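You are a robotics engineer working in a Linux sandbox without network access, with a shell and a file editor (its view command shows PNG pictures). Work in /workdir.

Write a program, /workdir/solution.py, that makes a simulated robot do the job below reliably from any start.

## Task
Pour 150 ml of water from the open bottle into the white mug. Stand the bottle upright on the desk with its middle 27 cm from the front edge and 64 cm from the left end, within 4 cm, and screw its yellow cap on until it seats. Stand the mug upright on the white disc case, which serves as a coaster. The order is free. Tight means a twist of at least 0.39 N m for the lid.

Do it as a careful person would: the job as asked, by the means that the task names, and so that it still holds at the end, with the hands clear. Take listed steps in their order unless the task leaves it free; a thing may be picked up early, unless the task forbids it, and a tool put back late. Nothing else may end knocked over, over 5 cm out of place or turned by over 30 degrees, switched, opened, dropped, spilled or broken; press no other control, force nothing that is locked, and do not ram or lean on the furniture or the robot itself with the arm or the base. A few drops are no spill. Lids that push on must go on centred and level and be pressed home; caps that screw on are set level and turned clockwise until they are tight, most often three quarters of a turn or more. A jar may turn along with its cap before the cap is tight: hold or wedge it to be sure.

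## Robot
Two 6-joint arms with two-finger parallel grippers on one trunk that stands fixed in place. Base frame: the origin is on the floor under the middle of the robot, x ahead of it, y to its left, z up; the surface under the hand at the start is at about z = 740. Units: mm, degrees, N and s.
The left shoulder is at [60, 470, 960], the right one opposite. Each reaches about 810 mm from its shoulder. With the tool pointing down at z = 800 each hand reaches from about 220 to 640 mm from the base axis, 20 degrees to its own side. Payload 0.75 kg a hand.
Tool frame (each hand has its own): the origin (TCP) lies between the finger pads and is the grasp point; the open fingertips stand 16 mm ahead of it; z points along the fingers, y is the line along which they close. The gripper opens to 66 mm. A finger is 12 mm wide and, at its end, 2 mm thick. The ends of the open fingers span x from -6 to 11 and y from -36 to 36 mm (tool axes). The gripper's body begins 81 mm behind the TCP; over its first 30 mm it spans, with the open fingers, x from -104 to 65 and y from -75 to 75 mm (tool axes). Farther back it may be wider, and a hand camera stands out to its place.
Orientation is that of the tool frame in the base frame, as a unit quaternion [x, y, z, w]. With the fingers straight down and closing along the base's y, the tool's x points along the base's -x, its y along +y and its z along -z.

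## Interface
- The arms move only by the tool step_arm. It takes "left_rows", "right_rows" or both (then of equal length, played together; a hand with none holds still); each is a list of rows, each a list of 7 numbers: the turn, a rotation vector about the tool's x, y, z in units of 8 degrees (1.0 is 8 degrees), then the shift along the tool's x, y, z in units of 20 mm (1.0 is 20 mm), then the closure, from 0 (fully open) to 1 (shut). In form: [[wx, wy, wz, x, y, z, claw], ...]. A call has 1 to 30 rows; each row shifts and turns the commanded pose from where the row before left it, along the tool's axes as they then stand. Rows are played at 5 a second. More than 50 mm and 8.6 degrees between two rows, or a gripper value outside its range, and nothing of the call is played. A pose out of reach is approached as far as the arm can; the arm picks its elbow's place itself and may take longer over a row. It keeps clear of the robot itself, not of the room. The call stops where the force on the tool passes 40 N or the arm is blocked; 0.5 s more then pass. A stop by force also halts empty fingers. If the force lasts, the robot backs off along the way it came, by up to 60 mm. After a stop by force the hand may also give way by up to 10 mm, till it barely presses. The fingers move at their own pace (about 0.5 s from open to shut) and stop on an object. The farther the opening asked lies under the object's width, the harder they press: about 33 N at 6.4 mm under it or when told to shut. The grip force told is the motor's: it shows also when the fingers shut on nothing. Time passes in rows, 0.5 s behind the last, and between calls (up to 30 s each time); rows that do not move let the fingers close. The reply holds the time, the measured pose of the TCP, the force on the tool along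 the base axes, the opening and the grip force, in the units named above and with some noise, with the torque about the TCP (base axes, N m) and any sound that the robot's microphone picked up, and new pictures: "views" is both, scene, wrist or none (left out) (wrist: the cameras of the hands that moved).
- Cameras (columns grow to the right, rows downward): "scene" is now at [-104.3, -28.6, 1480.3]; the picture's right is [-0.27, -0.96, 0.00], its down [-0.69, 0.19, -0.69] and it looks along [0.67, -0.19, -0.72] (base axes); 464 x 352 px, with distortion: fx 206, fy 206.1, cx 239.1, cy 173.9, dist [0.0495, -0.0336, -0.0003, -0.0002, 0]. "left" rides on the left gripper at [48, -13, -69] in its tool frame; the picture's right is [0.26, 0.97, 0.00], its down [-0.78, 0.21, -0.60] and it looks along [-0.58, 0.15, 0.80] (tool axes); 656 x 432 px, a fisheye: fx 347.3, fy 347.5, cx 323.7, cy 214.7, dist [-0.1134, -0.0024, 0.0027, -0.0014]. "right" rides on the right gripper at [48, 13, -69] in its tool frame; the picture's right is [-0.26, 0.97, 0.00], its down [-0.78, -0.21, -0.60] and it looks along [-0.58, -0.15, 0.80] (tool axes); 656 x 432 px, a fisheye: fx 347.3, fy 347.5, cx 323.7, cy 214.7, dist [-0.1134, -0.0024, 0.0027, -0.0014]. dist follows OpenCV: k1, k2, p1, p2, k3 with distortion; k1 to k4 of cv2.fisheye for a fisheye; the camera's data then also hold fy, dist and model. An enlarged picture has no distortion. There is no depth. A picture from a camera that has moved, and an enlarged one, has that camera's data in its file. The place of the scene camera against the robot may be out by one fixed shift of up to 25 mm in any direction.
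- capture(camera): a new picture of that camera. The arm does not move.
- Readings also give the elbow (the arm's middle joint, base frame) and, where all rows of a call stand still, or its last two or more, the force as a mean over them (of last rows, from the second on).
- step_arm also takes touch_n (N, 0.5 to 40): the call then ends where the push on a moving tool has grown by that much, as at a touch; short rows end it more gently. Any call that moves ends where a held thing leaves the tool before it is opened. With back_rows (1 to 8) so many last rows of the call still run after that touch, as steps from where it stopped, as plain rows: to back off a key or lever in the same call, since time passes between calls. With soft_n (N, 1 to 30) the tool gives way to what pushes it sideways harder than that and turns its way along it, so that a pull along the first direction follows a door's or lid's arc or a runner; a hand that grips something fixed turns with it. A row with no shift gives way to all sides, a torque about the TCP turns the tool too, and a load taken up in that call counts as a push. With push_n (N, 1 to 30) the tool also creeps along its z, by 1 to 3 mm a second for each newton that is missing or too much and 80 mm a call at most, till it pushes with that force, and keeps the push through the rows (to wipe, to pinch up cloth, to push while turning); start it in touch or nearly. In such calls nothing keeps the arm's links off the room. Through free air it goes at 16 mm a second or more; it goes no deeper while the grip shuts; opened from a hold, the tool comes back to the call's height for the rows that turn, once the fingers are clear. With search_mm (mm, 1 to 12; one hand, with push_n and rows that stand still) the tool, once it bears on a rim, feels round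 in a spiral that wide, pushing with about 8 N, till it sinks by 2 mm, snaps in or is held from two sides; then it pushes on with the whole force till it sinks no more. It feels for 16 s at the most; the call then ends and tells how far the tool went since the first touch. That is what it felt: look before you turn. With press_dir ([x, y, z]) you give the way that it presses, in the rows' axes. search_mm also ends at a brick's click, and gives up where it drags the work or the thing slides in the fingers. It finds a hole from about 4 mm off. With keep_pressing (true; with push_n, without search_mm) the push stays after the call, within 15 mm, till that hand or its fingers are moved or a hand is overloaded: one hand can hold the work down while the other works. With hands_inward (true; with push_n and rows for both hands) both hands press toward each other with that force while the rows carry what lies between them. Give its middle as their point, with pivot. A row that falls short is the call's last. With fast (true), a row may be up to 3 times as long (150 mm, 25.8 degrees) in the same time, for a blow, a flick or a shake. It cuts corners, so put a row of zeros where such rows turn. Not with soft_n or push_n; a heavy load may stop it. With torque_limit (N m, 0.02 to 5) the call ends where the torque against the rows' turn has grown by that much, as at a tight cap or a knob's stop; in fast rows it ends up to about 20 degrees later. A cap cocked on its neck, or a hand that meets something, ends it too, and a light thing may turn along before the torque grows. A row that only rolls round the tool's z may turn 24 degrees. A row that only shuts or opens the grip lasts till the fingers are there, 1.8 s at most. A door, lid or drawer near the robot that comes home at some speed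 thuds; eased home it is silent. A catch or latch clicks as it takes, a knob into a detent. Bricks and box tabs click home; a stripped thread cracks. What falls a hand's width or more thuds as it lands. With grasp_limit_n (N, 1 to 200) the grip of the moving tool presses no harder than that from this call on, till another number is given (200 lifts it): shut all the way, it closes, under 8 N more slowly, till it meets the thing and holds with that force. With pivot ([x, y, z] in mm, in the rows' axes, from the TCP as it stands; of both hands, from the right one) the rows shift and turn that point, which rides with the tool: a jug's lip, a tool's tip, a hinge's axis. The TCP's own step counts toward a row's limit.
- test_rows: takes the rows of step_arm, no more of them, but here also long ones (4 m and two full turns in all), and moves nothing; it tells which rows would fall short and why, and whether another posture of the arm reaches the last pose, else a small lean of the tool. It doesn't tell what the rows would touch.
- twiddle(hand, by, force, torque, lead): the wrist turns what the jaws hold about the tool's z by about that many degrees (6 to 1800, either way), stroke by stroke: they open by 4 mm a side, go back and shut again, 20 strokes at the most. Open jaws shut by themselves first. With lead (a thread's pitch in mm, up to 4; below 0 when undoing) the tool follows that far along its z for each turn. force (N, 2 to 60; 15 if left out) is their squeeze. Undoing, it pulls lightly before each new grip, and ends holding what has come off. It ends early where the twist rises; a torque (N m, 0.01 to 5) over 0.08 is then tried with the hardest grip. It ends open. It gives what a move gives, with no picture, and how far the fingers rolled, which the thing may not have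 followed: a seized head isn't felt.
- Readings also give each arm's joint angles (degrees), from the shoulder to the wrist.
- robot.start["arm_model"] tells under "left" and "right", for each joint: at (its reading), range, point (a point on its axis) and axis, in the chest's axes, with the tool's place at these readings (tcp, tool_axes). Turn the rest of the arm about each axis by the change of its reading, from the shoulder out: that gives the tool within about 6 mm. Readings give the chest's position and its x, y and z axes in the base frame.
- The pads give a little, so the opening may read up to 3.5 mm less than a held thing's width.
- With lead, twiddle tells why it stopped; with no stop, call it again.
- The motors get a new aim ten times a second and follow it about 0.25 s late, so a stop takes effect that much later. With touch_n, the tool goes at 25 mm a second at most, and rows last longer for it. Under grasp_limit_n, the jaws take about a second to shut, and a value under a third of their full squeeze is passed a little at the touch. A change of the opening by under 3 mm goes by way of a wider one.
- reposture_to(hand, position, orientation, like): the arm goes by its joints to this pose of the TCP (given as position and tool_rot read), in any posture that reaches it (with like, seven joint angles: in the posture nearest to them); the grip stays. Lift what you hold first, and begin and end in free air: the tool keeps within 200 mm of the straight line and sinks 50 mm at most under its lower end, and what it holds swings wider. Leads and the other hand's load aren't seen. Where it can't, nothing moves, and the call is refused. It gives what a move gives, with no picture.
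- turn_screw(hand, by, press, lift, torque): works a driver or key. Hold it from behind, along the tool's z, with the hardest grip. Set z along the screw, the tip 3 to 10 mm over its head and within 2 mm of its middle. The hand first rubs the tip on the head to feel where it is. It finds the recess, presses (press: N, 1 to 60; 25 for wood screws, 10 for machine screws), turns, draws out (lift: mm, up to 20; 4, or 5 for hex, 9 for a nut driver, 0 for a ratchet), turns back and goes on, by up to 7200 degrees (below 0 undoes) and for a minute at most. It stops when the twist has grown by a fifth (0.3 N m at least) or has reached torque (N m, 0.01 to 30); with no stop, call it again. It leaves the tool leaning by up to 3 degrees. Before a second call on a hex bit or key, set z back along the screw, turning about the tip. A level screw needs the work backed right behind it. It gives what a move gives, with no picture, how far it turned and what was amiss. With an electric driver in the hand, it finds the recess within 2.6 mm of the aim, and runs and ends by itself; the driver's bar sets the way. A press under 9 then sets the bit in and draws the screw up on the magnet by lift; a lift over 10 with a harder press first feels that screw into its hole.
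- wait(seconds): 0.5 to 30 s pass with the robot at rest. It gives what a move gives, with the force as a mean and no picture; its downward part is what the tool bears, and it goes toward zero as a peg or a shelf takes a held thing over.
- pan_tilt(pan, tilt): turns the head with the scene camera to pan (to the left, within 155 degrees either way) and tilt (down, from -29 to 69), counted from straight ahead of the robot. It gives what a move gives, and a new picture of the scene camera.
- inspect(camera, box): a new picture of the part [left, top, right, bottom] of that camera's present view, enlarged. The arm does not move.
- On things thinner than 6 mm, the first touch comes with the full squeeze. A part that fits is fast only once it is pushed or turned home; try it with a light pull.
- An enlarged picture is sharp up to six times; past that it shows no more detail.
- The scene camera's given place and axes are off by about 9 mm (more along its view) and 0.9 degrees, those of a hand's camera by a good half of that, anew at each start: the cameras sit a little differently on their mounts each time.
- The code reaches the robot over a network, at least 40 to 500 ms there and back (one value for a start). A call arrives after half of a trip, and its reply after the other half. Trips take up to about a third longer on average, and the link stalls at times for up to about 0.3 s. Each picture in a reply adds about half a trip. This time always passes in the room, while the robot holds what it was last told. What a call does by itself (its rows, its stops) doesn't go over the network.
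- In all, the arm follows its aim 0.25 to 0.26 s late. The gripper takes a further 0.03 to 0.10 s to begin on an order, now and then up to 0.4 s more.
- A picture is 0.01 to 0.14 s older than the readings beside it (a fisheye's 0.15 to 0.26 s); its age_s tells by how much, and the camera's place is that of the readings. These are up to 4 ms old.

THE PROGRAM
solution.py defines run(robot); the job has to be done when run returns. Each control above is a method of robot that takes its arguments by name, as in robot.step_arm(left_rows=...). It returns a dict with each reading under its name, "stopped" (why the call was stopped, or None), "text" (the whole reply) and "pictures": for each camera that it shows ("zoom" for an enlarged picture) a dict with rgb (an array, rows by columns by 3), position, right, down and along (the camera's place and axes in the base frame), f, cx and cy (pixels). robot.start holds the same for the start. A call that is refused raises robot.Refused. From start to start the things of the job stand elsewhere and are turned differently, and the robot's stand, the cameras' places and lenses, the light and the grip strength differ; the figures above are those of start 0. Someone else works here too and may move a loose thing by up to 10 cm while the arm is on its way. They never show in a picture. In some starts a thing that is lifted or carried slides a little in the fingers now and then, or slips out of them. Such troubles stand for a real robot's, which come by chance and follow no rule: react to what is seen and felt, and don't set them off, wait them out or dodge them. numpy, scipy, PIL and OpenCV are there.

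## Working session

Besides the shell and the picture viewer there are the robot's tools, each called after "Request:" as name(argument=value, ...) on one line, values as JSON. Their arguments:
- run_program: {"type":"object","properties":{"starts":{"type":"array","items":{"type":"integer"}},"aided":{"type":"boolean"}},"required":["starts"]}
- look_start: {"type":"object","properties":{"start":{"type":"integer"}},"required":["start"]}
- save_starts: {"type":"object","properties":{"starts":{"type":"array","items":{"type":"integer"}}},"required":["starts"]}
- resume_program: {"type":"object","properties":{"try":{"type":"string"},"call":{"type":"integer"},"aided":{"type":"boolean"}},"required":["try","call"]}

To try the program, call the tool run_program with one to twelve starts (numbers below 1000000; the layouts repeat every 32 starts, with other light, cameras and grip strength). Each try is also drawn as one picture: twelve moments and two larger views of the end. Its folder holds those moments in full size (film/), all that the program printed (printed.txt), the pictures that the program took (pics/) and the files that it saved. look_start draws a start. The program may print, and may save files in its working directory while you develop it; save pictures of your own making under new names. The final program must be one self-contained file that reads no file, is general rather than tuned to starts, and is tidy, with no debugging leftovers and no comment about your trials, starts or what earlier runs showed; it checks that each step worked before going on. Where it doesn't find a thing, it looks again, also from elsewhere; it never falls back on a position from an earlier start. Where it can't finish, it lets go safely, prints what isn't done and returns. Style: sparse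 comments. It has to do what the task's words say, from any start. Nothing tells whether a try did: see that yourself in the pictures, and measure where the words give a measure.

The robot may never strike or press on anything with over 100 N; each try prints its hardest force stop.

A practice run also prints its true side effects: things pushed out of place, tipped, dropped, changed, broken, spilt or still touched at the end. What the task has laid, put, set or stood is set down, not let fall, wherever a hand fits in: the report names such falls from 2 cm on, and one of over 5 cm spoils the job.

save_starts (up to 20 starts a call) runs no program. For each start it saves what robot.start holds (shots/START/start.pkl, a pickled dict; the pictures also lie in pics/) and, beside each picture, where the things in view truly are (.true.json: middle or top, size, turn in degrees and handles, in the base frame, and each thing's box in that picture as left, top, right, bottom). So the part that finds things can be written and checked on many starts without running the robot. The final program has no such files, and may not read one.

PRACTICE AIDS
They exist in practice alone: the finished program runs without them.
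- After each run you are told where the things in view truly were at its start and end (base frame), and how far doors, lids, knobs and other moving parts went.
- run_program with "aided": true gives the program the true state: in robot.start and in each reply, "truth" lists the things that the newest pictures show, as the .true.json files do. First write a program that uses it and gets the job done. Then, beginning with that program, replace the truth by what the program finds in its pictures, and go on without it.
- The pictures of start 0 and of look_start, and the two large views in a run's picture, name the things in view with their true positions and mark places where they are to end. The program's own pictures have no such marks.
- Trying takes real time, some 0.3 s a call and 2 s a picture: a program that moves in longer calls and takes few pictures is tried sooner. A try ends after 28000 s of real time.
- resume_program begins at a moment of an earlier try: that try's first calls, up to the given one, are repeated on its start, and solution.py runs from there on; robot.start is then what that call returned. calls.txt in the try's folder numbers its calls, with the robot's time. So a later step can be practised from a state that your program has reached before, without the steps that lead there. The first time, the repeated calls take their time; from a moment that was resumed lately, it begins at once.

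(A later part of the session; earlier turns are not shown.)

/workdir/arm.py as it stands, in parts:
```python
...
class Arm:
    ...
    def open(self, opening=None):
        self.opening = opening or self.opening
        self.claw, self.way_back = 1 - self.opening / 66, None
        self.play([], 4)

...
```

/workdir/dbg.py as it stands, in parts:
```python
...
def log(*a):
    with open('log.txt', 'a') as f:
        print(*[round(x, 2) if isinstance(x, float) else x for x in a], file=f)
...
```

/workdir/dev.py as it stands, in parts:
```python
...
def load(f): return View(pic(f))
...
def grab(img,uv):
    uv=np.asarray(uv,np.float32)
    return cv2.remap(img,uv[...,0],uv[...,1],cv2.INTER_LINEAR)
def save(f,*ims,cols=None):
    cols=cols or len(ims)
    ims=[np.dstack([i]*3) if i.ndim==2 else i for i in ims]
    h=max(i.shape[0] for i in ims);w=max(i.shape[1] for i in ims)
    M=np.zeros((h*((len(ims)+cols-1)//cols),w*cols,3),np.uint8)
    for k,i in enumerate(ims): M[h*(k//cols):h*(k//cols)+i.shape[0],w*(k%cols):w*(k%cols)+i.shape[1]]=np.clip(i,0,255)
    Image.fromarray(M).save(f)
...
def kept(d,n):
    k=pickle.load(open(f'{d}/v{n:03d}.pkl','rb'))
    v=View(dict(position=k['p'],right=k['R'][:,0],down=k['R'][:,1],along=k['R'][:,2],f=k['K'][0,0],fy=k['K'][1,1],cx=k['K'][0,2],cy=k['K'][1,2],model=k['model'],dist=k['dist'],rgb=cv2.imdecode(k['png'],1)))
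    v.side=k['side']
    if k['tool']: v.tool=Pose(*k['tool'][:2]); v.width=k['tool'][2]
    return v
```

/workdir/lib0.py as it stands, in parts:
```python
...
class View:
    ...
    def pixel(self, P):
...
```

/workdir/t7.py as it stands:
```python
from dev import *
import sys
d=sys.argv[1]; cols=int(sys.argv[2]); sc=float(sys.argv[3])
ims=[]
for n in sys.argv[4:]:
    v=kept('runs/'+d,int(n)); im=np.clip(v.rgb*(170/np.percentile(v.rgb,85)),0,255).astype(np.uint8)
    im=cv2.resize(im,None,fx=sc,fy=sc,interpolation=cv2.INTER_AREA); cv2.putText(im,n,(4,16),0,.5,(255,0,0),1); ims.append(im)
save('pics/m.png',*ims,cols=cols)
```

View /workdir/pics/m.png

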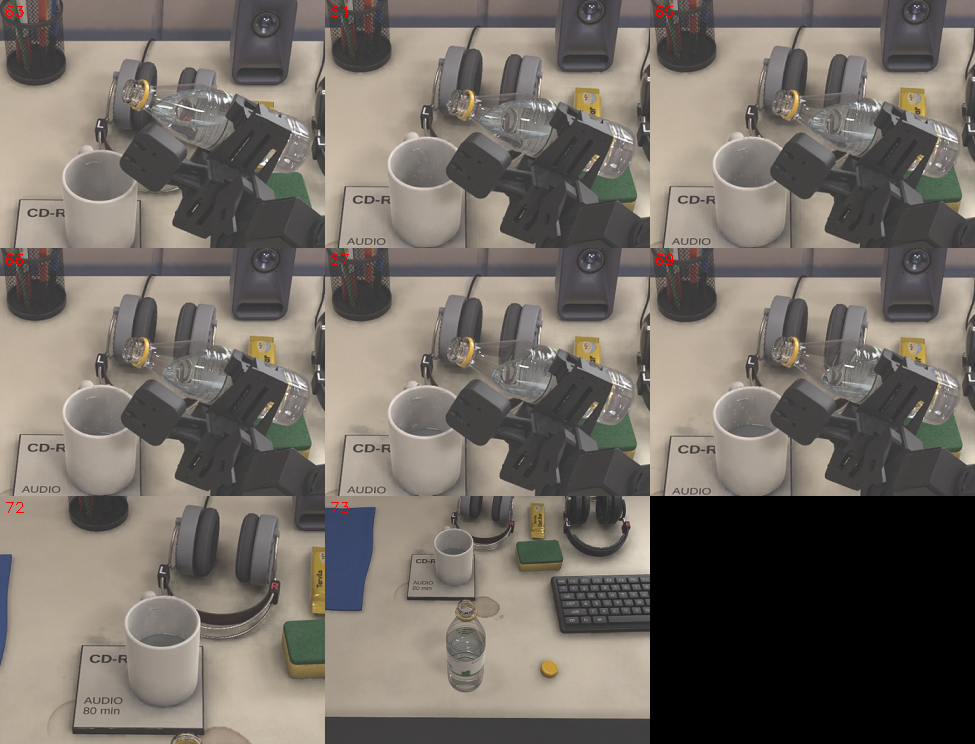

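```bash
cd /workdir && python3 lg.py 035_start101 '===== pour>>dose 80.5' 60 a 8; python3 t7.py 035_start101 2 1.4 65 66 69 72
```

```text
watch 0.31 ring off [-17.7 -18.9 0] tilt 62.13 61.29 rim 0.88 [0.4 0.3 -0.7] level 36.35 0.05
 TRUE bottle [569, -113, 880] 10 61 [800, 960]
R159 [583 -76.7 871] err [0.1 -0.5 4.9] [0.9 -0.4 -0.5] F [-14 -14 3] q [49 52 80 61 -53 -105] w 60.1 
watch 0.29 ring off [-16.2 -19.8 0] tilt 62.24 63.42 rim 0.73 [-0.1 0.2 -0.1] level 37.1 0.06 v63
 TRUE bottle [587, -93, 879] 11 61 [799, 960]
R162 [580 -68.2 872] err [2.6 -2.8 2] [1.1 0.1 -0.7] F [-11 -13 4] q [50 55 76 61 -57 -119] w 60.1 
R163 [580 -68.2 872] err [2.1 -2.7 2.1] [0.9 0 -0.7] F [-7 -8 2] q [50 56 76 60 -58 -122] w 60.1 
dose 80.5 80.5
 TRUE bottle [586, -87, 875] 10 79 [823, 926]
R165 [580 -68.2 872] err [1 -0.4 -7.3] [-0 -0.1 -0.5] F [4 6 -6] q [50 56 76 62 -56 -113] w 60.1 
R166 [583 -76.7 871] err [-1.5 -2.7 -23.4] [-0.8 1.3 -0.4] F [14 16 -17] q [49 55 79 61 -53 -105] w 60.1 
watch 0.28 ring off [-15.5 -19.9 0] tilt 63.41 64.06 rim 0.73 [0.1 0.3 -0.3] level 41.4 0.08 v64
 TRUE bottle [586, -95, 851] 11 62 [772, 931]
R169 [580 -68.2 872] err [2.1 -3 2.8] [1.2 0.4 -0.7] F [-11 -14 4] q [50 55 76 61 -57 -119] w 60.1 
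R170 [580 -68.2 872] err [2.6 -2 4.4] [1.1 -0 -0.5] F [-9 -12 4] q [50 56 76 60 -58 -123] w 60.1 
dose 82 81.83
 TRUE bottle [587, -86, 877] 10 81 [827, 926]
R172 [580 -68.2 872] err [0.4 -1.3 -11] [-0.2 0.4 -0.5] F [4 6 -9] q [50 56 76 62 -55 -113] w 60.1 
R173 [583 -76.7 871] err [-2.3 -2 -22.3] [-1 1 -0.5] F [10 12 -16] q [49 55 79 61 -53 -105] w 60.1 
watch 0.27 ring off [-15.7 -20 0] tilt 63.73 64.37 rim 0.73 [-0.6 0.1 0.4] level 77.44 0.04 v65
 TRUE bottle [585, -95, 853] 11 63 [773, 932]
R176 [580 -68.2 872] err [2.7 -2.8 3.6] [1 0.1 -0.6] F [-8 -12 4] q [50 55 76 61 -57 -119] w 60.1 
R177 [580 -68.2 872] err [2.4 -1.8 4.4] [1.1 -0.1 -0.6] F [-7 -9 4] q [50 56 76 60 -59 -124] w 60 
dose 83.5 83.38
 TRUE bottle [587, -86, 877] 10 82 [830, 923]
R179 [580 -68.2 872] err [-0.2 -0.7 -12.4] [-0.2 0.4 -0.5] F [9 9 -11] q [50 56 76 62 -55 -113] w 60 
R180 [583 -76.7 871] err [-1.3 -2.8 -22.6] [-0.8 1.1 -0.5] F [12 16 -17] q [49 55 79 61 -53 -105] w 60 
watch 0.27 ring off [-15.2 -20 0] tilt 63.46 62.95 rim 0.71 [0.5 0.3 -0.4] level 25.04 0.21 v66
 TRUE bottle [586, -95, 853] 11 62 [773, 932]
R183 [580 -68.2 872] err [1.9 -3.5 3.5] [1.2 0.1 -0.8] F [-10 -14 6] q [50 55 77 61 -57 -119] w 60 
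R184 [580 -68.2 872] err [2.6 -1.3 4.5] [1 0 -0.5] F [-4 -5 3] q [50 56 76 59 -59 -126] w 60 
R185 [580 -68.2 872] err [2.6 -1.2 4.4] [1.1 0.1 -0.4] F [-4 -6 2] q [50 56 76 59 -59 -126] w 60 
dose 85 84.84
 TRUE bottle [587, -85, 876] 10 84 [832, 920]
R187 [580 -68.2 872] err [-0.2 -0.9 -14] [-0.2 0.6 -0.5] F [8 11 -11] q [50 56 76 62 -55 -113] w 60 
R188 [583 -76.7 871] err [-0.5 -1.9 -21.6] [-0.7 1.1 -0.4] F [12 16 -16] q [49 55 79 61 -53 -105] w 60 
watch 0.28 ring off [-15.6 -19.8 0] tilt 63.35 63.67 rim 0.77 [1.3 0.3 -1] level 32.87 0.83 v67
 TRUE bottle [587, -95, 853] 11 62 [774, 933]
R191 [580 -68.2 872] err [2.7 -2.2 3.6] [1.2 0.3 -0.6] F [-11 -13 5] q [50 55 76 61 -57 -119] w 60 
R192 [580 -68.2 872] err [2.7 -1.8 5.2] [0.9 -0.2 -0.6] F [-8 -11 4] q [50 56 76 59 -59 -126] w 60 
R193 [580 -68.2 872] err [2.7 -1.6 5.2] [0.9 -0.2 -0.6] F [-7 -10 4] q [50 56 76 59 -59 -126] w 60 
dose 85.93 85.98
 TRUE bottle [587, -86, 877] 10 85 [835, 919]
R195 [580 -68.2 872] err [0.1 -0.8 -13.5] [-0.6 0.5 -0.5] F [7 10 -11] q [50 56 76 62 -55 -114] w 60 
R196 [583 -76.7 871] err [-1 -1.5 -20.4] [-0.8 0.9 -0.5] F [11 15 -16] q [49 55 79 61 -53 -105] w 60 
watch 0.26 ring off [-15.8 -20.3 0] tilt 63.51 64.54 rim 0.77 [0.7 0.2 -0.8] level 38.56 0.94 v68
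 TRUE bottle [586, -94, 855] 11 62 [775, 934]
R199 [580 -68.2 872] err [2.3 -2.2 4.2] [1 0.4 -0.6] F [-10 -13 4] q [50 55 76 61 -57 -119] w 60 
R200 [580 -68.2 872] err [2.9 -1.9 6.1] [1.2 -0 -0.7] F [-6 -9 4] q [50 56 76 59 -59 -127] w 59.7 
R201 [580 -68.2 872] err [2.9 -1.7 6] [1.3 -0.2 -0.6] F [-5 -8 4] q [50 56 76 59 -59 -127] w 59.7 
dose 86.23 85.94
 TRUE bottle [587, -86, 878] 10 85 [836, 920]
R203 [580 -68.2 872] err [-0.2 -1.1 -15] [-0.8 0.8 -0.5] F [8 9 -12] q [50 56 76 62 -55 -114] w 59.7 
R204 [583 -76.7 871] err [-0.6 -1.5 -19.9] [-0.9 1.1 -0.3] F [12 15 -16] q [49 55 79 61 -53 -105] w 59.7 
watch 0.26 ring off [-14.5 -20.7 0] tilt 63.62 64.93 rim 0.72 [0.5 0.2 -0.9] level 40.94 0.87 v69
 TRUE bottle [587, -94, 855] 11 62 [776, 935]
R207 [488 -109 871] err [3.8 -2.1 -9.6] [-0.7 0.6 -0.4] F [10 11 -15] q [56 43 103 60 -63 -94] w 59.7 
R208 [488 -109 871] err [0.8 -0.8 -4] [-0.2 0.5 -0.3] F [8 11 -15] q [56 42 104 60 -63 -94] w 59.7 
R209 [488 -108 871] err [-2.2 1.2 -2.7] [-0.6 0 -0] F [8 12 -14] q [51 35 111 45 -48 -26] w 59.7 
 cands 24 [53.6 26.9 33.9 30.3 30.1]
```

View /workdir/pics/m.png

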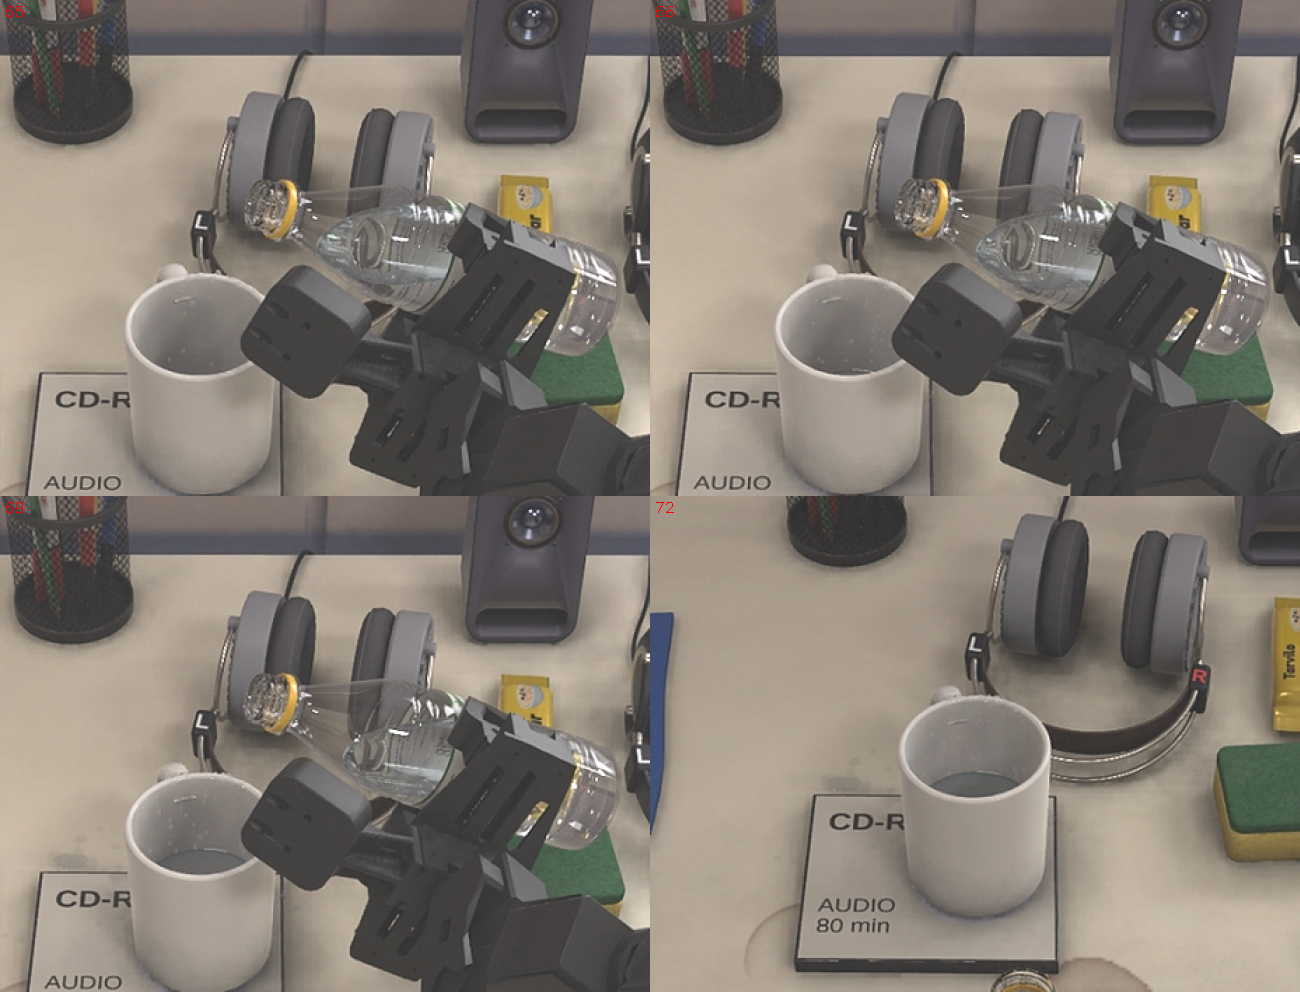

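```bash
cd /workdir && cat > t39.py <<'E'
from dev import *
import sys
d='runs/035_start101'
ims=[]
for n in (64,65,66,67,68,69):
    v=kept(d,n)
    xs,ys=np.meshgrid(np.arange(200,-40,-.6),np.arange(720,480,-.6))
    P=np.stack([ys+3,xs-14,0*xs+745],-1)
    im=grab(v.rgb,v.pixel(P)).astype(float)
    im=np.clip((im-np.median(im))*3+150,0,255)
    ims.append(im)
save('pics/m.png',*ims,cols=3)
E
python3 t39.py; python3 lg.py 035_start101 '===== seat_mug>>pinch' 40 b | grep TRUE
```

```text
 TRUE mug [368, 124, 792] -64 9 [737, 846] 
 TRUE mug [371, 122, 819] -64 8 [766, 872] 
 TRUE mug [393, 107, 828] -55 8 [774, 882] 
 TRUE mug [420, 93, 831] -45 9 [776, 886] 
 TRUE mug [444, 80, 829] -36 9 [773, 884] 
 TRUE mug [469, 68, 829] -26 9 [773, 886] 
 TRUE mug [495, 55, 829] -17 10 [772, 887] 
 TRUE mug [523, 43, 830] -7 11 [772, 888] 
 TRUE mug [551, 32, 829] 2 12 [770, 888] 
 TRUE mug [551, 32, 829] 2 12 [770, 888] 
 TRUE mug [557, 32, 798] 16 0 [750, 845] 
 TRUE sealed white disc case [535, 52, 745] [142, 125, 10] -90 0 [740, 750]
 TRUE bottle [397, -81, 847] 77 0 [740, 953]
```

View /workdir/pics/m.png

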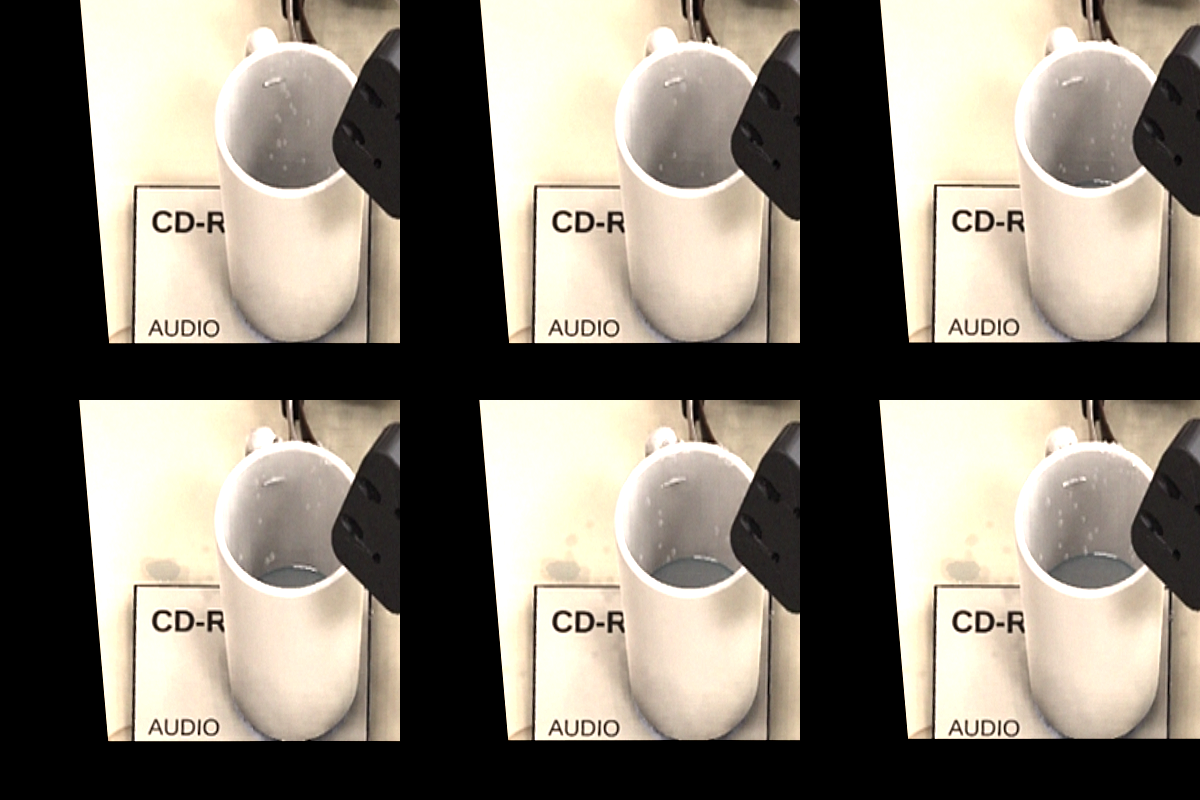

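```bash
cd /workdir && cat t21.py; grep -A1 "^dose" runs/035_start101/log.txt | head -4; python3 t21.py runs/035_start* runs/033_start* runs/026_start* 2>&1 | cut -c1-220 | head -60; python3 - <<'E'
import pickle
n,r=pickle.load(open('/workdir/runs/035_start101/tape/164.pkl','rb'))
print(n,[t for t in r['truth'] if 'bottle' in t['name'] or 'mug' in t['name']])
E
```

```text
import sys,re
for d in sys.argv[1:]:
    L=open(d+'/log.txt').read().split('\n'); o=[]
    for i,l in enumerate(L):
        if l.startswith('watch'):
            m=re.search(r'watch (\S+) ring off \[(.*?)\] tilt (\S+) (\S+) rim (\S+) .* level (\S+) (\S+)',l)
            if float(m[7])>.35: o.append(f'L{float(m[6]):.1f}'+('?' if float(m[7])<.8 else ''))
        if l.startswith('dose'):
            t=L[i+1].split('213.0]')[1].split()[1] if 'TRUE' in L[i+1] else ''
            if o and o[-1].startswith('[') and not any(x[0]=='L' for x in o): o.pop()
            o.append('[%.1f a%.1f t%s]'%(*map(float,l.split()[1:3]),t))
        if l.startswith('gauge'): o.append(l)
        if l.startswith('MISSED') and o: o.append('!')
    print(d[5:].replace('start',''),' '.join(o))
dose 80.5 80.5
   TRUE water bottle [586.0, -87.0, 875.0] [64.0, 64.0, 213.0] 10.0 79 [823.0, 926.0]
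--
dose 82.0 81.83
035_100 [86.5 a86.2 t83] L28.5 L28.5 [87.9 a89.2 t86] L41.8 ! !
035_101 [85.0 a84.8 t84] L32.9 [85.9 a86.0 t85] L38.6 [86.2 a85.9 t85] L40.9 gauge 41.01 1.0
035_105 [82.0 a77.7 t82] L21.6? [84.2 a79.7 t84] L32.2 [85.2 a80.7 t85] L39.6 [85.4 a80.9 t85] L41.5 gauge 41.64 1.0
035_106 [82.0 a81.3 t83] L24.6? [83.5 a82.7 t84] L32.2 [84.5 a83.6 t85] L39.2 [84.7 a84.0 t85] L42.6 gauge 42.92 1.0
035_108 
035_109 [82.0 a82.2 t82] L25.6? [83.7 a83.7 t84] L33.6 [84.6 a84.7 t85] L40.7 [84.7 a84.7 t85] L42.2 gauge 42.29 1.0
035_110 [85.0 a83.7 t83] L30.7 [86.2 a84.7 t84] L38.2 [86.5 a85.5 t85] L43.0 gauge 42.97 1.0
033_33 [83.5 a86.0 t84] L34.9 [84.2 a86.6 t85] L40.3 [84.3 a86.7 t85] L43.0 gauge 42.98 1.0
033_35 [85.0 a86.6 t84] L33.7 [85.8 a87.3 t84] L39.3 [86.0 a87.4 t85] L41.3 gauge 41.36 1.0
033_36 [85.0 a86.0 t83] L27.6? [86.5 a87.4 t84] L36.0 [87.1 a88.0 t85] L40.5 [87.2 a88.3 t85] L42.6 gauge 42.74 1.0
033_43 [83.5 a81.9 t83] L28.9? [84.9 a83.0 t84] L35.9 [85.5 a83.8 t85] L41.1 gauge 41.16 1.0
033_44 [83.5 a84.5 t84] L33.6 [84.3 a85.4 t84] L39.2 [84.6 a85.4 t85] L41.9 gauge 41.85 1.0 !
033_48 [83.5 a80.9 t84] L32.5 [84.5 a82.0 t85] L38.4 [84.8 a81.8 t85] L40.4 [84.9 a82.0 t85] L41.2 gauge 41.43 1.0
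033_55 [85.0 a84.2 t83] L27.1? [86.6 a86.3 t85] L37.7 [87.0 a86.8 t85] L43.2 !
033_57 [83.5 a85.1 t84] L34.5 [84.2 a85.8 t84] L39.0 [84.5 a85.9 t84] L40.7 [84.6 a85.9 t84] L41.7 gauge 41.49 1.0
033_58 [83.5 a83.5 t82] L26.4 [85.2 a85.1 t84] L36.2 [85.7 a85.7 t85] L40.2 [85.8 a85.7 t84] L40.2 L40.5 [86.3 a85.4 t84] L40.3 L40.5 [86.8 a85.7 t84] L40.2 [87.3 a86.3 t84] L40.4 [87.8 a86.5 t84] L40.5 [88.3 a87.5 t85] 
033_59 [85.0 a83.4 t84] L32.9 [85.9 a84.5 t85] L40.4 [86.0 a84.2 t85] L40.7 [86.5 a84.8 t85] L44.5 gauge 44.47 1.0
033_63 [83.5 a83.6 t83] L30.9 [84.7 a84.9 t85] L38.8 [84.9 a85.1 t85] L42.5 gauge 42.51 1.0 !
033_78 [85.0 a83.9 t83] L30.8 [86.2 a84.9 t84] L37.2 [86.6 a85.4 t85] L41.9 gauge 41.87 1.0
026_32 
026_37 [85.0 a85.3 t83] L31.8 [86.0 a86.7 t85] L40.0 [86.2 a86.9 t85] L43.2 gauge 43.48 0.99
026_38 [85.0 a81.4 t83] L30.2 [86.2 a82.6 t84] L36.9 [86.7 a83.4 t85] L42.4 gauge 42.66 1.0
026_39 [85.0 a78.6 t83] L29.9? [86.3 a80.3 t85] L38.9 [86.5 a80.7 t85] L43.4 gauge 43.45 0.99
026_41 [85.0 a80.0 t82] L21.6? [87.2 a81.7 t84] L31.4 L31.3 [88.3 a82.7 t85] L37.9 [88.7 a83.1 t85] L41.5 gauge 41.59 1.0
026_42 [83.5 a82.0 t83] L28.2 [85.0 a83.8 t85] L37.8 [85.3 a84.4 t85] L43.6 gauge 43.56 0.99
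026_45 [83.5 a83.7 t83] L29.9 [84.8 a84.8 t85] L37.8? [85.1 a85.5 t85] L43.4? gauge 43.2 0.96
026_46 [83.5 a83.0 t83] L26.0 [85.2 a84.5 t84] L34.6 [85.9 a85.4 t85] L42.0 gauge 42.02 1.0
026_52 [83.5 a83.5 t83] L26.1? [85.2 a85.6 t85] L38.0 [85.5 a85.6 t85] L41.9 gauge 42.16 0.99
026_53 [85.0 a79.7 t84] L32.4 [86.0 a80.7 t85] L39.5 [86.2 a80.9 t83] L39.6 L39.5 [86.7 a81.2 t83] L39.3 [87.2 a81.9 t84] L39.7 [87.7 a82.1 t84] L39.6 L39.6 [88.2 a82.8 t85] L40.5 [88.3 a82.8 t84] L40.8 !
026_60 [85.0 a79.8 t83] L30.1? [86.2 a80.8 t84] L35.9 [86.8 a81.3 t84] L39.2 [87.1 a81.6 t83] L39.4 L39.3 [87.6 a81.9 t84] L39.4 [88.1 a82.6 t84] L39.3 [88.6 a82.5 t84] L39.4 [89.1 a83.1 t84] L41.0 gauge 40.94 1.0
026_61 [83.5 a81.4 t83] L28.6? [84.9 a82.5 t84] L36.2 [85.5 a83.2 t85] L40.2 [85.6 a83.4 t85] L43.2 gauge 43.27 1.0 !
capture [{'name': 'water bottle', 'centre': [586.0, -87.0, 875.0], 'size': [64.0, 64.0, 213.0], 'yaw': 10.0, 'tilt': 79, 'foot_top_z': [823.0, 926.0]}, {'name': 'mug', 'centre': [557.0, 32.0, 798.0], 'size': [116.0, 78.0, 95.0], 'yaw': 16.0, 'tilt': 0, 'foot_top_z': [750.0, 845.0], 'handles': [[608.0, 47.0, 806.0]]}]
```

```bash
cd /workdir && python3 lg.py 035_start100 'MISSED the bottle has slid' 30 m 26 | cut -c1-150; echo ......; python3 lg.py 035_start100 'MISSED the left hand' 24 m 22 | cut -c1-150; echo .....;  python3 lg.py 035_start105 'MISSED the right hand' 16 b 22 | cut -c1-150;  python3 lg.py 035_start105 'MISSED the mug has' 16 m 22 | cut -c1-150
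```

```text
watch 0.23 ring off [-24.3 -12 0] tilt 63.45 61.87 rim 0.82 [3.2 0 -3.7] level 28.5 0.85
 TRUE bottle [594, -116, 870] -42 60 [783, 958]
R205 [588 -90 884] err [0.6 0.5 6.3] [0.6 -0.2 -0] F [1 -1 4] q [47 49 84 53 -51 -99] w 58.9 
watch 0.21 ring off [-24.6 -11.9 0] tilt 62.85 62.76 rim 0.69 [3.1 0.1 -3.7] level 28.48 0.93 v70
 TRUE bottle [602, -108, 878] -42 59 [790, 966]
R208 [586 -81.5 884] err [-0.3 -2.3 2.6] [0 0.2 -0] F [-10 -12 4] q [48 51 83 53 -54 -114] w 59 
R210 [586 -81.5 884] err [0.3 -1.4 3.1] [-0 0.3 -0.2] F [-6 -8 4] q [48 52 82 52 -56 -124] w 58.9 
dose 87.92 89.16
 TRUE bottle [600, -102, 878] 7 86 [830, 926]
R212 [586 -81.5 884] err [-0 -3 -11.7] [-0.8 0.4 -0.2] F [10 11 -11] q [48 52 82 54 -53 -107] w 58.3 
R213 [588 -90 884] err [-3.3 -2.4 -22.2] [-1.8 1.3 0.1] F [7 10 -15] q [47 51 85 53 -51 -99] w 58.5 
watch 0.23 ring off [-24.1 -12.2 0] tilt 64.63 62.84 rim 0.72 [2.5 1.1 -2.9] level 41.82 0.97 v71
 TRUE bottle [598, -111, 850] -38 61 [763, 936]
R217 [494 -122 884] err [-1.8 -3.1 -8] [-1.1 0.6 -0.3] F [3 1 -13] q [54 40 108 53 -63 -90] w 58.5 
R218 [494 -122 884] err [-2.2 2.1 -5.6] [-1.1 0.1 -0.2] F [7 11 -15] q [50 34 113 41 -51 -23] w 58.5 
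 cands 24 [43.2 21.9 43.9 12.4 15]
 see bottle [502 -121 765] [-5.1 0.3] 0.44 in tool [-87.6 -0.7 -25.6] v72
slid 14.39 58.5
MISSED the bottle has slid in the fingers
 TRUE bottle [502, -135, 864] -59 1 [757, 972]
 TRUE mug [544, -10, 798] -102 0 [750, 845] 
 TRUE lid [310, -200, 746] -90 0 [740, 753]
R221 [494 -122 884] err [-0.7 2.1 -23.6] [0.3 -1.6 0.2] F [-7 -8 9] q [49 38 113 37 -56 -19] w 58.5 
R222 [493 -120 861] err [0.3 -0.4 -1.4] [0.2 0.3 -0.5] F [-6 -7 6] q [49 38 112 38 -56 -19] w 66 
R223 [493 -120 941] err [-0.2 -0.2 -19.2] [-0.6 1.1 -0.5] F [6 8 -12] q [49 28 114 43 -48 -27] w 66 
R224 [493 -120 1055] err [0.8 -0.7 -22.2] [-1.1 1.5 -0.4] F [-0 0 -10] q [50 17 112 45 -47 -34] w 66 
R225 [516 -406 1060] err [3.3 1.7 -14.3] [-0.3 1.8 0.1] F [13 3 -8] q [8 -2 136 0 -42 -0] w 66 
===== pour
===== close_bottle
 spot bottle [521 -130 728] 0.56 v74
......
R391 [331 -38.5 963] err [2.1 2.2 -1.9] [0.5 -0.8 2.2] F [11 13 15] q [59 32 62 -2 85 111] w 30.4 
twist 262 0.65
 TRUE bottle [335, -47, 847] -41 1 [740, 954]
 TRUE lid [335, -45, 950] 20 1 [944, 957]
R393 [331 -38.5 963] err [0.7 1.2 -5] [0.4 -0.4 -0.3] F [-5 -9 -1] q [59 32 62 -2 85 114] w 48.3 
R394 [331 -38.5 1043] err [-0.2 1.7 -6.5] [0.1 -0.2 -0.4] F [-13 -22 -10] q [59 34 44 -2 102 113] w 48.3 
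R395 [329 -42.6 1055] err [0.7 3.3 -11.4] [-0.2 0.1 -0.3] F [-10 -17 -10] q [59 34 43 -2 103 113] w 48.3 
R396 [400 -470 1100] err [3.5 0.7 -11.2] [-0.2 2.2 0] F [15 -0 7] q [0 -1 86 -0 97 0] w 48.3 
 TRUE bottle [334, -47, 847] -41 1 [740, 954]
 TRUE lid [334, -46, 950] 21 1 [944, 957]
L401 [325 -49.8 876] err [1.5 0.1 -3.4] [0.1 0 -0] F [8 -12 -15] q [58 38 110 -17 -51 10] w 57.3 
 cands 24 [41.7 26.4 42 16.8 28.9]
 see bottle [326 -56.6 769] [-0.1 3.9] 0.42 in tool [-98.3 -0.5 -20.9] v110
slid 4.51 57.3
L403 [386 -139 877] err [0.2 -0.6 19.1] [-2.5 -0.3 -0.3] F [-11 18 5] q [61 48 82 -3 -32 6] w 51.1 
 cands 24 [16.9 11.3 10.2 10.2 8.3]
 see bottle [387 -147 814] [1.1 4.6] 0.17 in tool [-120 1.7 -22.6] v111
MISSED the left hand's camera lost sight of the bottle
 TRUE bottle [385, -120, 846] -33 26 [732, 959]
 TRUE mug [544, -10, 798] -102 0 [750, 845] 
 TRUE lid [412, -157, 939] 28 26 [925, 953]
L406 [386 -139 877] err [1.1 -3 18.8] [-3.4 -1 -0.3] F [-5 9 11] q [61 49 81 -3 -33 5] w 50.8 
L407 [387 -142 895] err [-0.1 -0.1 0.1] [0.1 -0 0.1] F [2 -2 2] q [61 49 81 -3 -33 5] w 65.7 
L408 [387 -142 975] err [1.2 2.1 -42.5] [3.6 1.2 0.6] F [0 1 -9] q [62 43 81 -2 -24 4] w 65.7 
.....
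 spot mug [399 31.9 725] 0.64 v42
 spot disc case [527 -51.4 722] 0.46 v43
 spot disc case [390 -77.4 730] 0.19 v45
 spot disc case [388 -57.6 733] 0.14 v46
 spot disc case [396 -42.4 722] 0.16 v47
 spot disc case [440 -156 745] 0.19 v48
 spot disc case [403 -70.4 735] 0.1 v49
pinch ('right', (8), (2), (46), (42), (1), (22))
 cands 10 [12.8 9.5 12.6]
 see mug [409 27.3 748] [1 -1.4] 0.13 in tool [25.7 -49 29.8] v50
MISSED the right hand's camera lost sight of the mug
 TRUE bottle [382, -159, 846] 122 0 [740, 953]
 TRUE mug [338, 37, 787] 180 0 [740, 835] 
 TRUE lid [310, -250, 746] -90 0 [740, 753]
===== seat_mug
 spot disc case [532 -52 716] 0.93 v52
 spot disc case [401 -103 738] 0.12
 spot disc case [433 -151 754] 0.18 v70
pinch ('right', (17), (3), (41), (57), (1), (22))
R126 [331 67.6 884] err [0 -1.3 -4.1] [-0.5 -0.1 0.2] F [-8 -21 -0] q [65 41 66 -7 52 28] w 44 
 cands 10 [54.3 44.8 48.7]
 see mug [346 42.3 742] [2.7 -3.3] 0.54 in tool [19.2 -38 37] v71
R135 [331 67 820] err [-0.3 -0.2 -3.9] [-0.4 0.2 0.3] F [-1 -4 -1] q [65 46 69 -7 44 29] w 6.3 
 TRUE mug [335, 41, 788] 179 1 [739, 837] 
R139 [331 67 850] err [0.8 2.1 -2] [-0.1 -0.1 -0] F [12 26 -7] q [65 43 67 -7 48 29] w 4.4 
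 TRUE mug [339, 47, 798] 177 3 [747, 848] 
MISSED the mug has slid in the fingers
 TRUE bottle [382, -159, 846] 122 0 [740, 953]
 TRUE mug [339, 47, 798] 177 3 [747, 848] 
 TRUE lid [310, -250, 746] -90 0 [740, 753]
R142 [331 67 850] err [2.3 8.5 -10.5] [3.3 -1.6 0.1] F [-1 -0 7] q [65 43 70 -8 42 30] w 4.5 
R143 [333 75.5 840] err [0.2 -0.8 -2.5] [-0.1 -0.1 0.1] F [1 1 5] q [65 43 71 -8 41 30] w 43.6 
```

```bash
cd /workdir && cat > t40.py <<'E'
# believed minus true height of the bottle in the pour
import sys,re,numpy as np
N=lambda s:[float(x) for x in re.findall(r'-?\d+\.?\d*',s)]
for d in sys.argv[1:]:
    L=open(d+'/log.txt').read().split('\n'); desk=None; out=[]
    for i,l in enumerate(L):
        if l.startswith('desk'): desk=N(l)[0]
        if l.startswith('bias right'): bias=np.array(N(l))
        if l.startswith('right #'): mv=l
        if l.startswith('dose') and 'TRUE' in L[i+1]:
            g=np.array(N(mv.split('goal')[1].split('err')[0])); e=np.array(N(mv.split('err')[1])[:3])
            t=N(L[i+1]); 
            want=desk+10+95+38
            out.append(t[2]-0.7-740-(want-desk+e[2])); last=(t[2]-845,e[2])
    if out: print(d[5:],'true-believed z %.0f'%np.mean(out),'height over rim %.0f'%last[0],'err z',last[1],'bias',bias)
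E
python3 t40.py runs/035_start* runs/033_start* runs/026_start*
```

```text
035_start100 true-believed z -8 height over rim 33 err z 3.1 bias [-39.7  11.8  17.3]
035_start101 true-believed z -11 height over rim 33 err z 6.0 bias [-18.2  18.  -15.9]
035_start105 true-believed z 8 height over rim 50 err z 3.9 bias [29.5 -2.1 15.5]
035_start106 true-believed z 9 height over rim 75 err z 27.5 bias [ 29.4 -26.8   1.1]
035_start109 true-believed z 3 height over rim 45 err z 3.4 bias [ 24.5 -21.6  -9.2]
035_start110 true-believed z -9 height over rim 33 err z 3.6 bias [ -1.7   3.1 -15.2]
033_start33 true-believed z 6 height over rim 69 err z 24.7 bias [23.  -3.9  3.9]
033_start35 true-believed z -2 height over rim 40 err z 3.6 bias [ 3.6 10.5 11.1]
033_start36 true-believed z -8 height over rim 35 err z 4.5 bias [-25.2  31.9   1.6]
033_start43 true-believed z -2 height over rim 39 err z 2.3 bias [ -7.   12.4 -16.7]
033_start44 true-believed z -0 height over rim 42 err z 4.1 bias [  6.8  -6.5 -27.9]
033_start48 true-believed z -4 height over rim 38 err z 3.0 bias [ -7.8 -11.7 -11. ]
033_start55 true-believed z 2 height over rim 49 err z 7.9 bias [ -4.5 -16.5   7.2]
033_start57 true-believed z 10 height over rim 68 err z 18.9 bias [ 24.4  -4.4 -12.9]
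033_start58 true-believed z -6 height over rim 49 err z 17.0 bias [ 6.7  0.5 -4.5]
033_start59 true-believed z -3 height over rim 42 err z 6.5 bias [13.4 -8.1 -3.9]
033_start63 true-believed z 3 height over rim 58 err z 17.3 bias [ 24.2 -12.   -9.1]
033_start78 true-believed z -9 height over rim 33 err z 3.1 bias [-25.   14.7 -12.2]
026_start37 true-believed z -11 height over rim 29 err z 1.5 bias [ -0.4  21.1 -28.9]
026_start38 true-believed z 11 height over rim 79 err z 29.4 bias [ 40.7 -22.4 -10.9]
026_start39 true-believed z 0 height over rim 44 err z 5.1 bias [-20.7  -5.6 -13.5]
026_start41 true-believed z 7 height over rim 56 err z 10.5 bias [45.2  3.6 11.5]
026_start42 true-believed z 9 height over rim 77 err z 28.9 bias [35.3 14.1  1.7]
026_start45 true-believed z 0 height over rim 44 err z 4.5 bias [11.4 -6.2 -4.3]
026_start46 true-believed z -8 height over rim 30 err z -0.3 bias [ 18.5   9.7 -10.5]
026_start52 true-believed z -2 height over rim 43 err z 6.9 bias [ 16.5  -3.  -12. ]
026_start53 true-believed z -0 height over rim 61 err z 22.7 bias [ 4.9 10.9 -3.4]
026_start60 true-believed z 2 height over rim 69 err z 27.7 bias [ -7.3  21.2 -16.9]
026_start61 true-believed z -1 height over rim 46 err z 8.0 bias [  5.3   8.9 -26. ]
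```

```bash
cd /workdir && python3 lg.py 035_start100 'MISSED the left hand' 26 a 14 | cut -c1-150; python3 t7.py 035_start100 3 0.7 110 111 112; grep -h "^slid" runs/0{26,33,35}_start*/log.txt | awk '{print int($2)}' | sort -n | uniq -c | tr '\n' ';'
```

```text
 TRUE bottle [334, -47, 847] -41 1 [740, 954]
 TRUE lid [334, -46, 950] 21 1 [944, 957]
L398 [325 -49.8 876] err [-1.1 -1 -24] [1.5 1 -0.1] F [8 -12 -16] q [59 41 109 -16 -51 10] w 57.3 
L399 [325 -49.8 876] err [-1.8 -0.3 -18.9] [1.2 0.8 -0.1] F [8 -13 -16] q [59 40 110 -16 -51 10] w 57.3 
L400 [325 -49.8 876] err [-1.3 -0.5 -11] [0.6 0.4 -0.2] F [7 -13 -14] q [59 39 110 -17 -51 11] w 57.3 
L401 [325 -49.8 876] err [1.5 0.1 -3.4] [0.1 0 -0] F [8 -12 -15] q [58 38 110 -17 -51 10] w 57.3 
 cands 24 [41.7 26.4 42 16.8 28.9]
 see bottle [326 -56.6 769] [-0.1 3.9] 0.42 in tool [-98.3 -0.5 -20.9] v110
slid 4.51 57.3
L403 [386 -139 877] err [0.2 -0.6 19.1] [-2.5 -0.3 -0.3] F [-11 18 5] q [61 48 82 -3 -32 6] w 51.1 
 cands 24 [16.9 11.3 10.2 10.2 8.3]
 see bottle [387 -147 814] [1.1 4.6] 0.17 in tool [-120 1.7 -22.6] v111
MISSED the left hand's camera lost sight of the bottle
 TRUE bottle [385, -120, 846] -33 26 [732, 959]
 TRUE mug [544, -10, 798] -102 0 [750, 845] 
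 TRUE lid [412, -157, 939] 28 26 [925, 953]
L406 [386 -139 877] err [1.1 -3 18.8] [-3.4 -1 -0.3] F [-5 9 11] q [61 49 81 -3 -33 5] w 50.8 
L407 [387 -142 895] err [-0.1 -0.1 0.1] [0.1 -0 0.1] F [2 -2 2] q [61 49 81 -3 -33 5] w 65.7 
L408 [387 -142 975] err [1.2 2.1 -42.5] [3.6 1.2 0.6] F [0 1 -9] q [62 43 81 -2 -24 4] w 65.7 
L409 [387 -142 1055] err [1.4 -3.3 -45.5] [3.8 1.3 0.2] F [-0 1 -10] q [62 38 79 -3 -23 2] w 65.7 
L410 [516 406 1060] err [3.6 -2.3 -15.8] [0.4 2.2 -0.4] F [14 -3 -4] q [8 -2 136 -0 -42 0] w 65.7 
===== close_bottle
===== seat_mug
 spot bottle [392 -79.5 728] 0.24 v113
 spot bottle [376 -76.7 726] 0.41 v114
 spot bottle [648 -176 723] 0.12 v115
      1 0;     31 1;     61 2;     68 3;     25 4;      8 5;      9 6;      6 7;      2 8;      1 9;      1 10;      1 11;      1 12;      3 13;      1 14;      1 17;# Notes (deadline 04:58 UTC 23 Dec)
```

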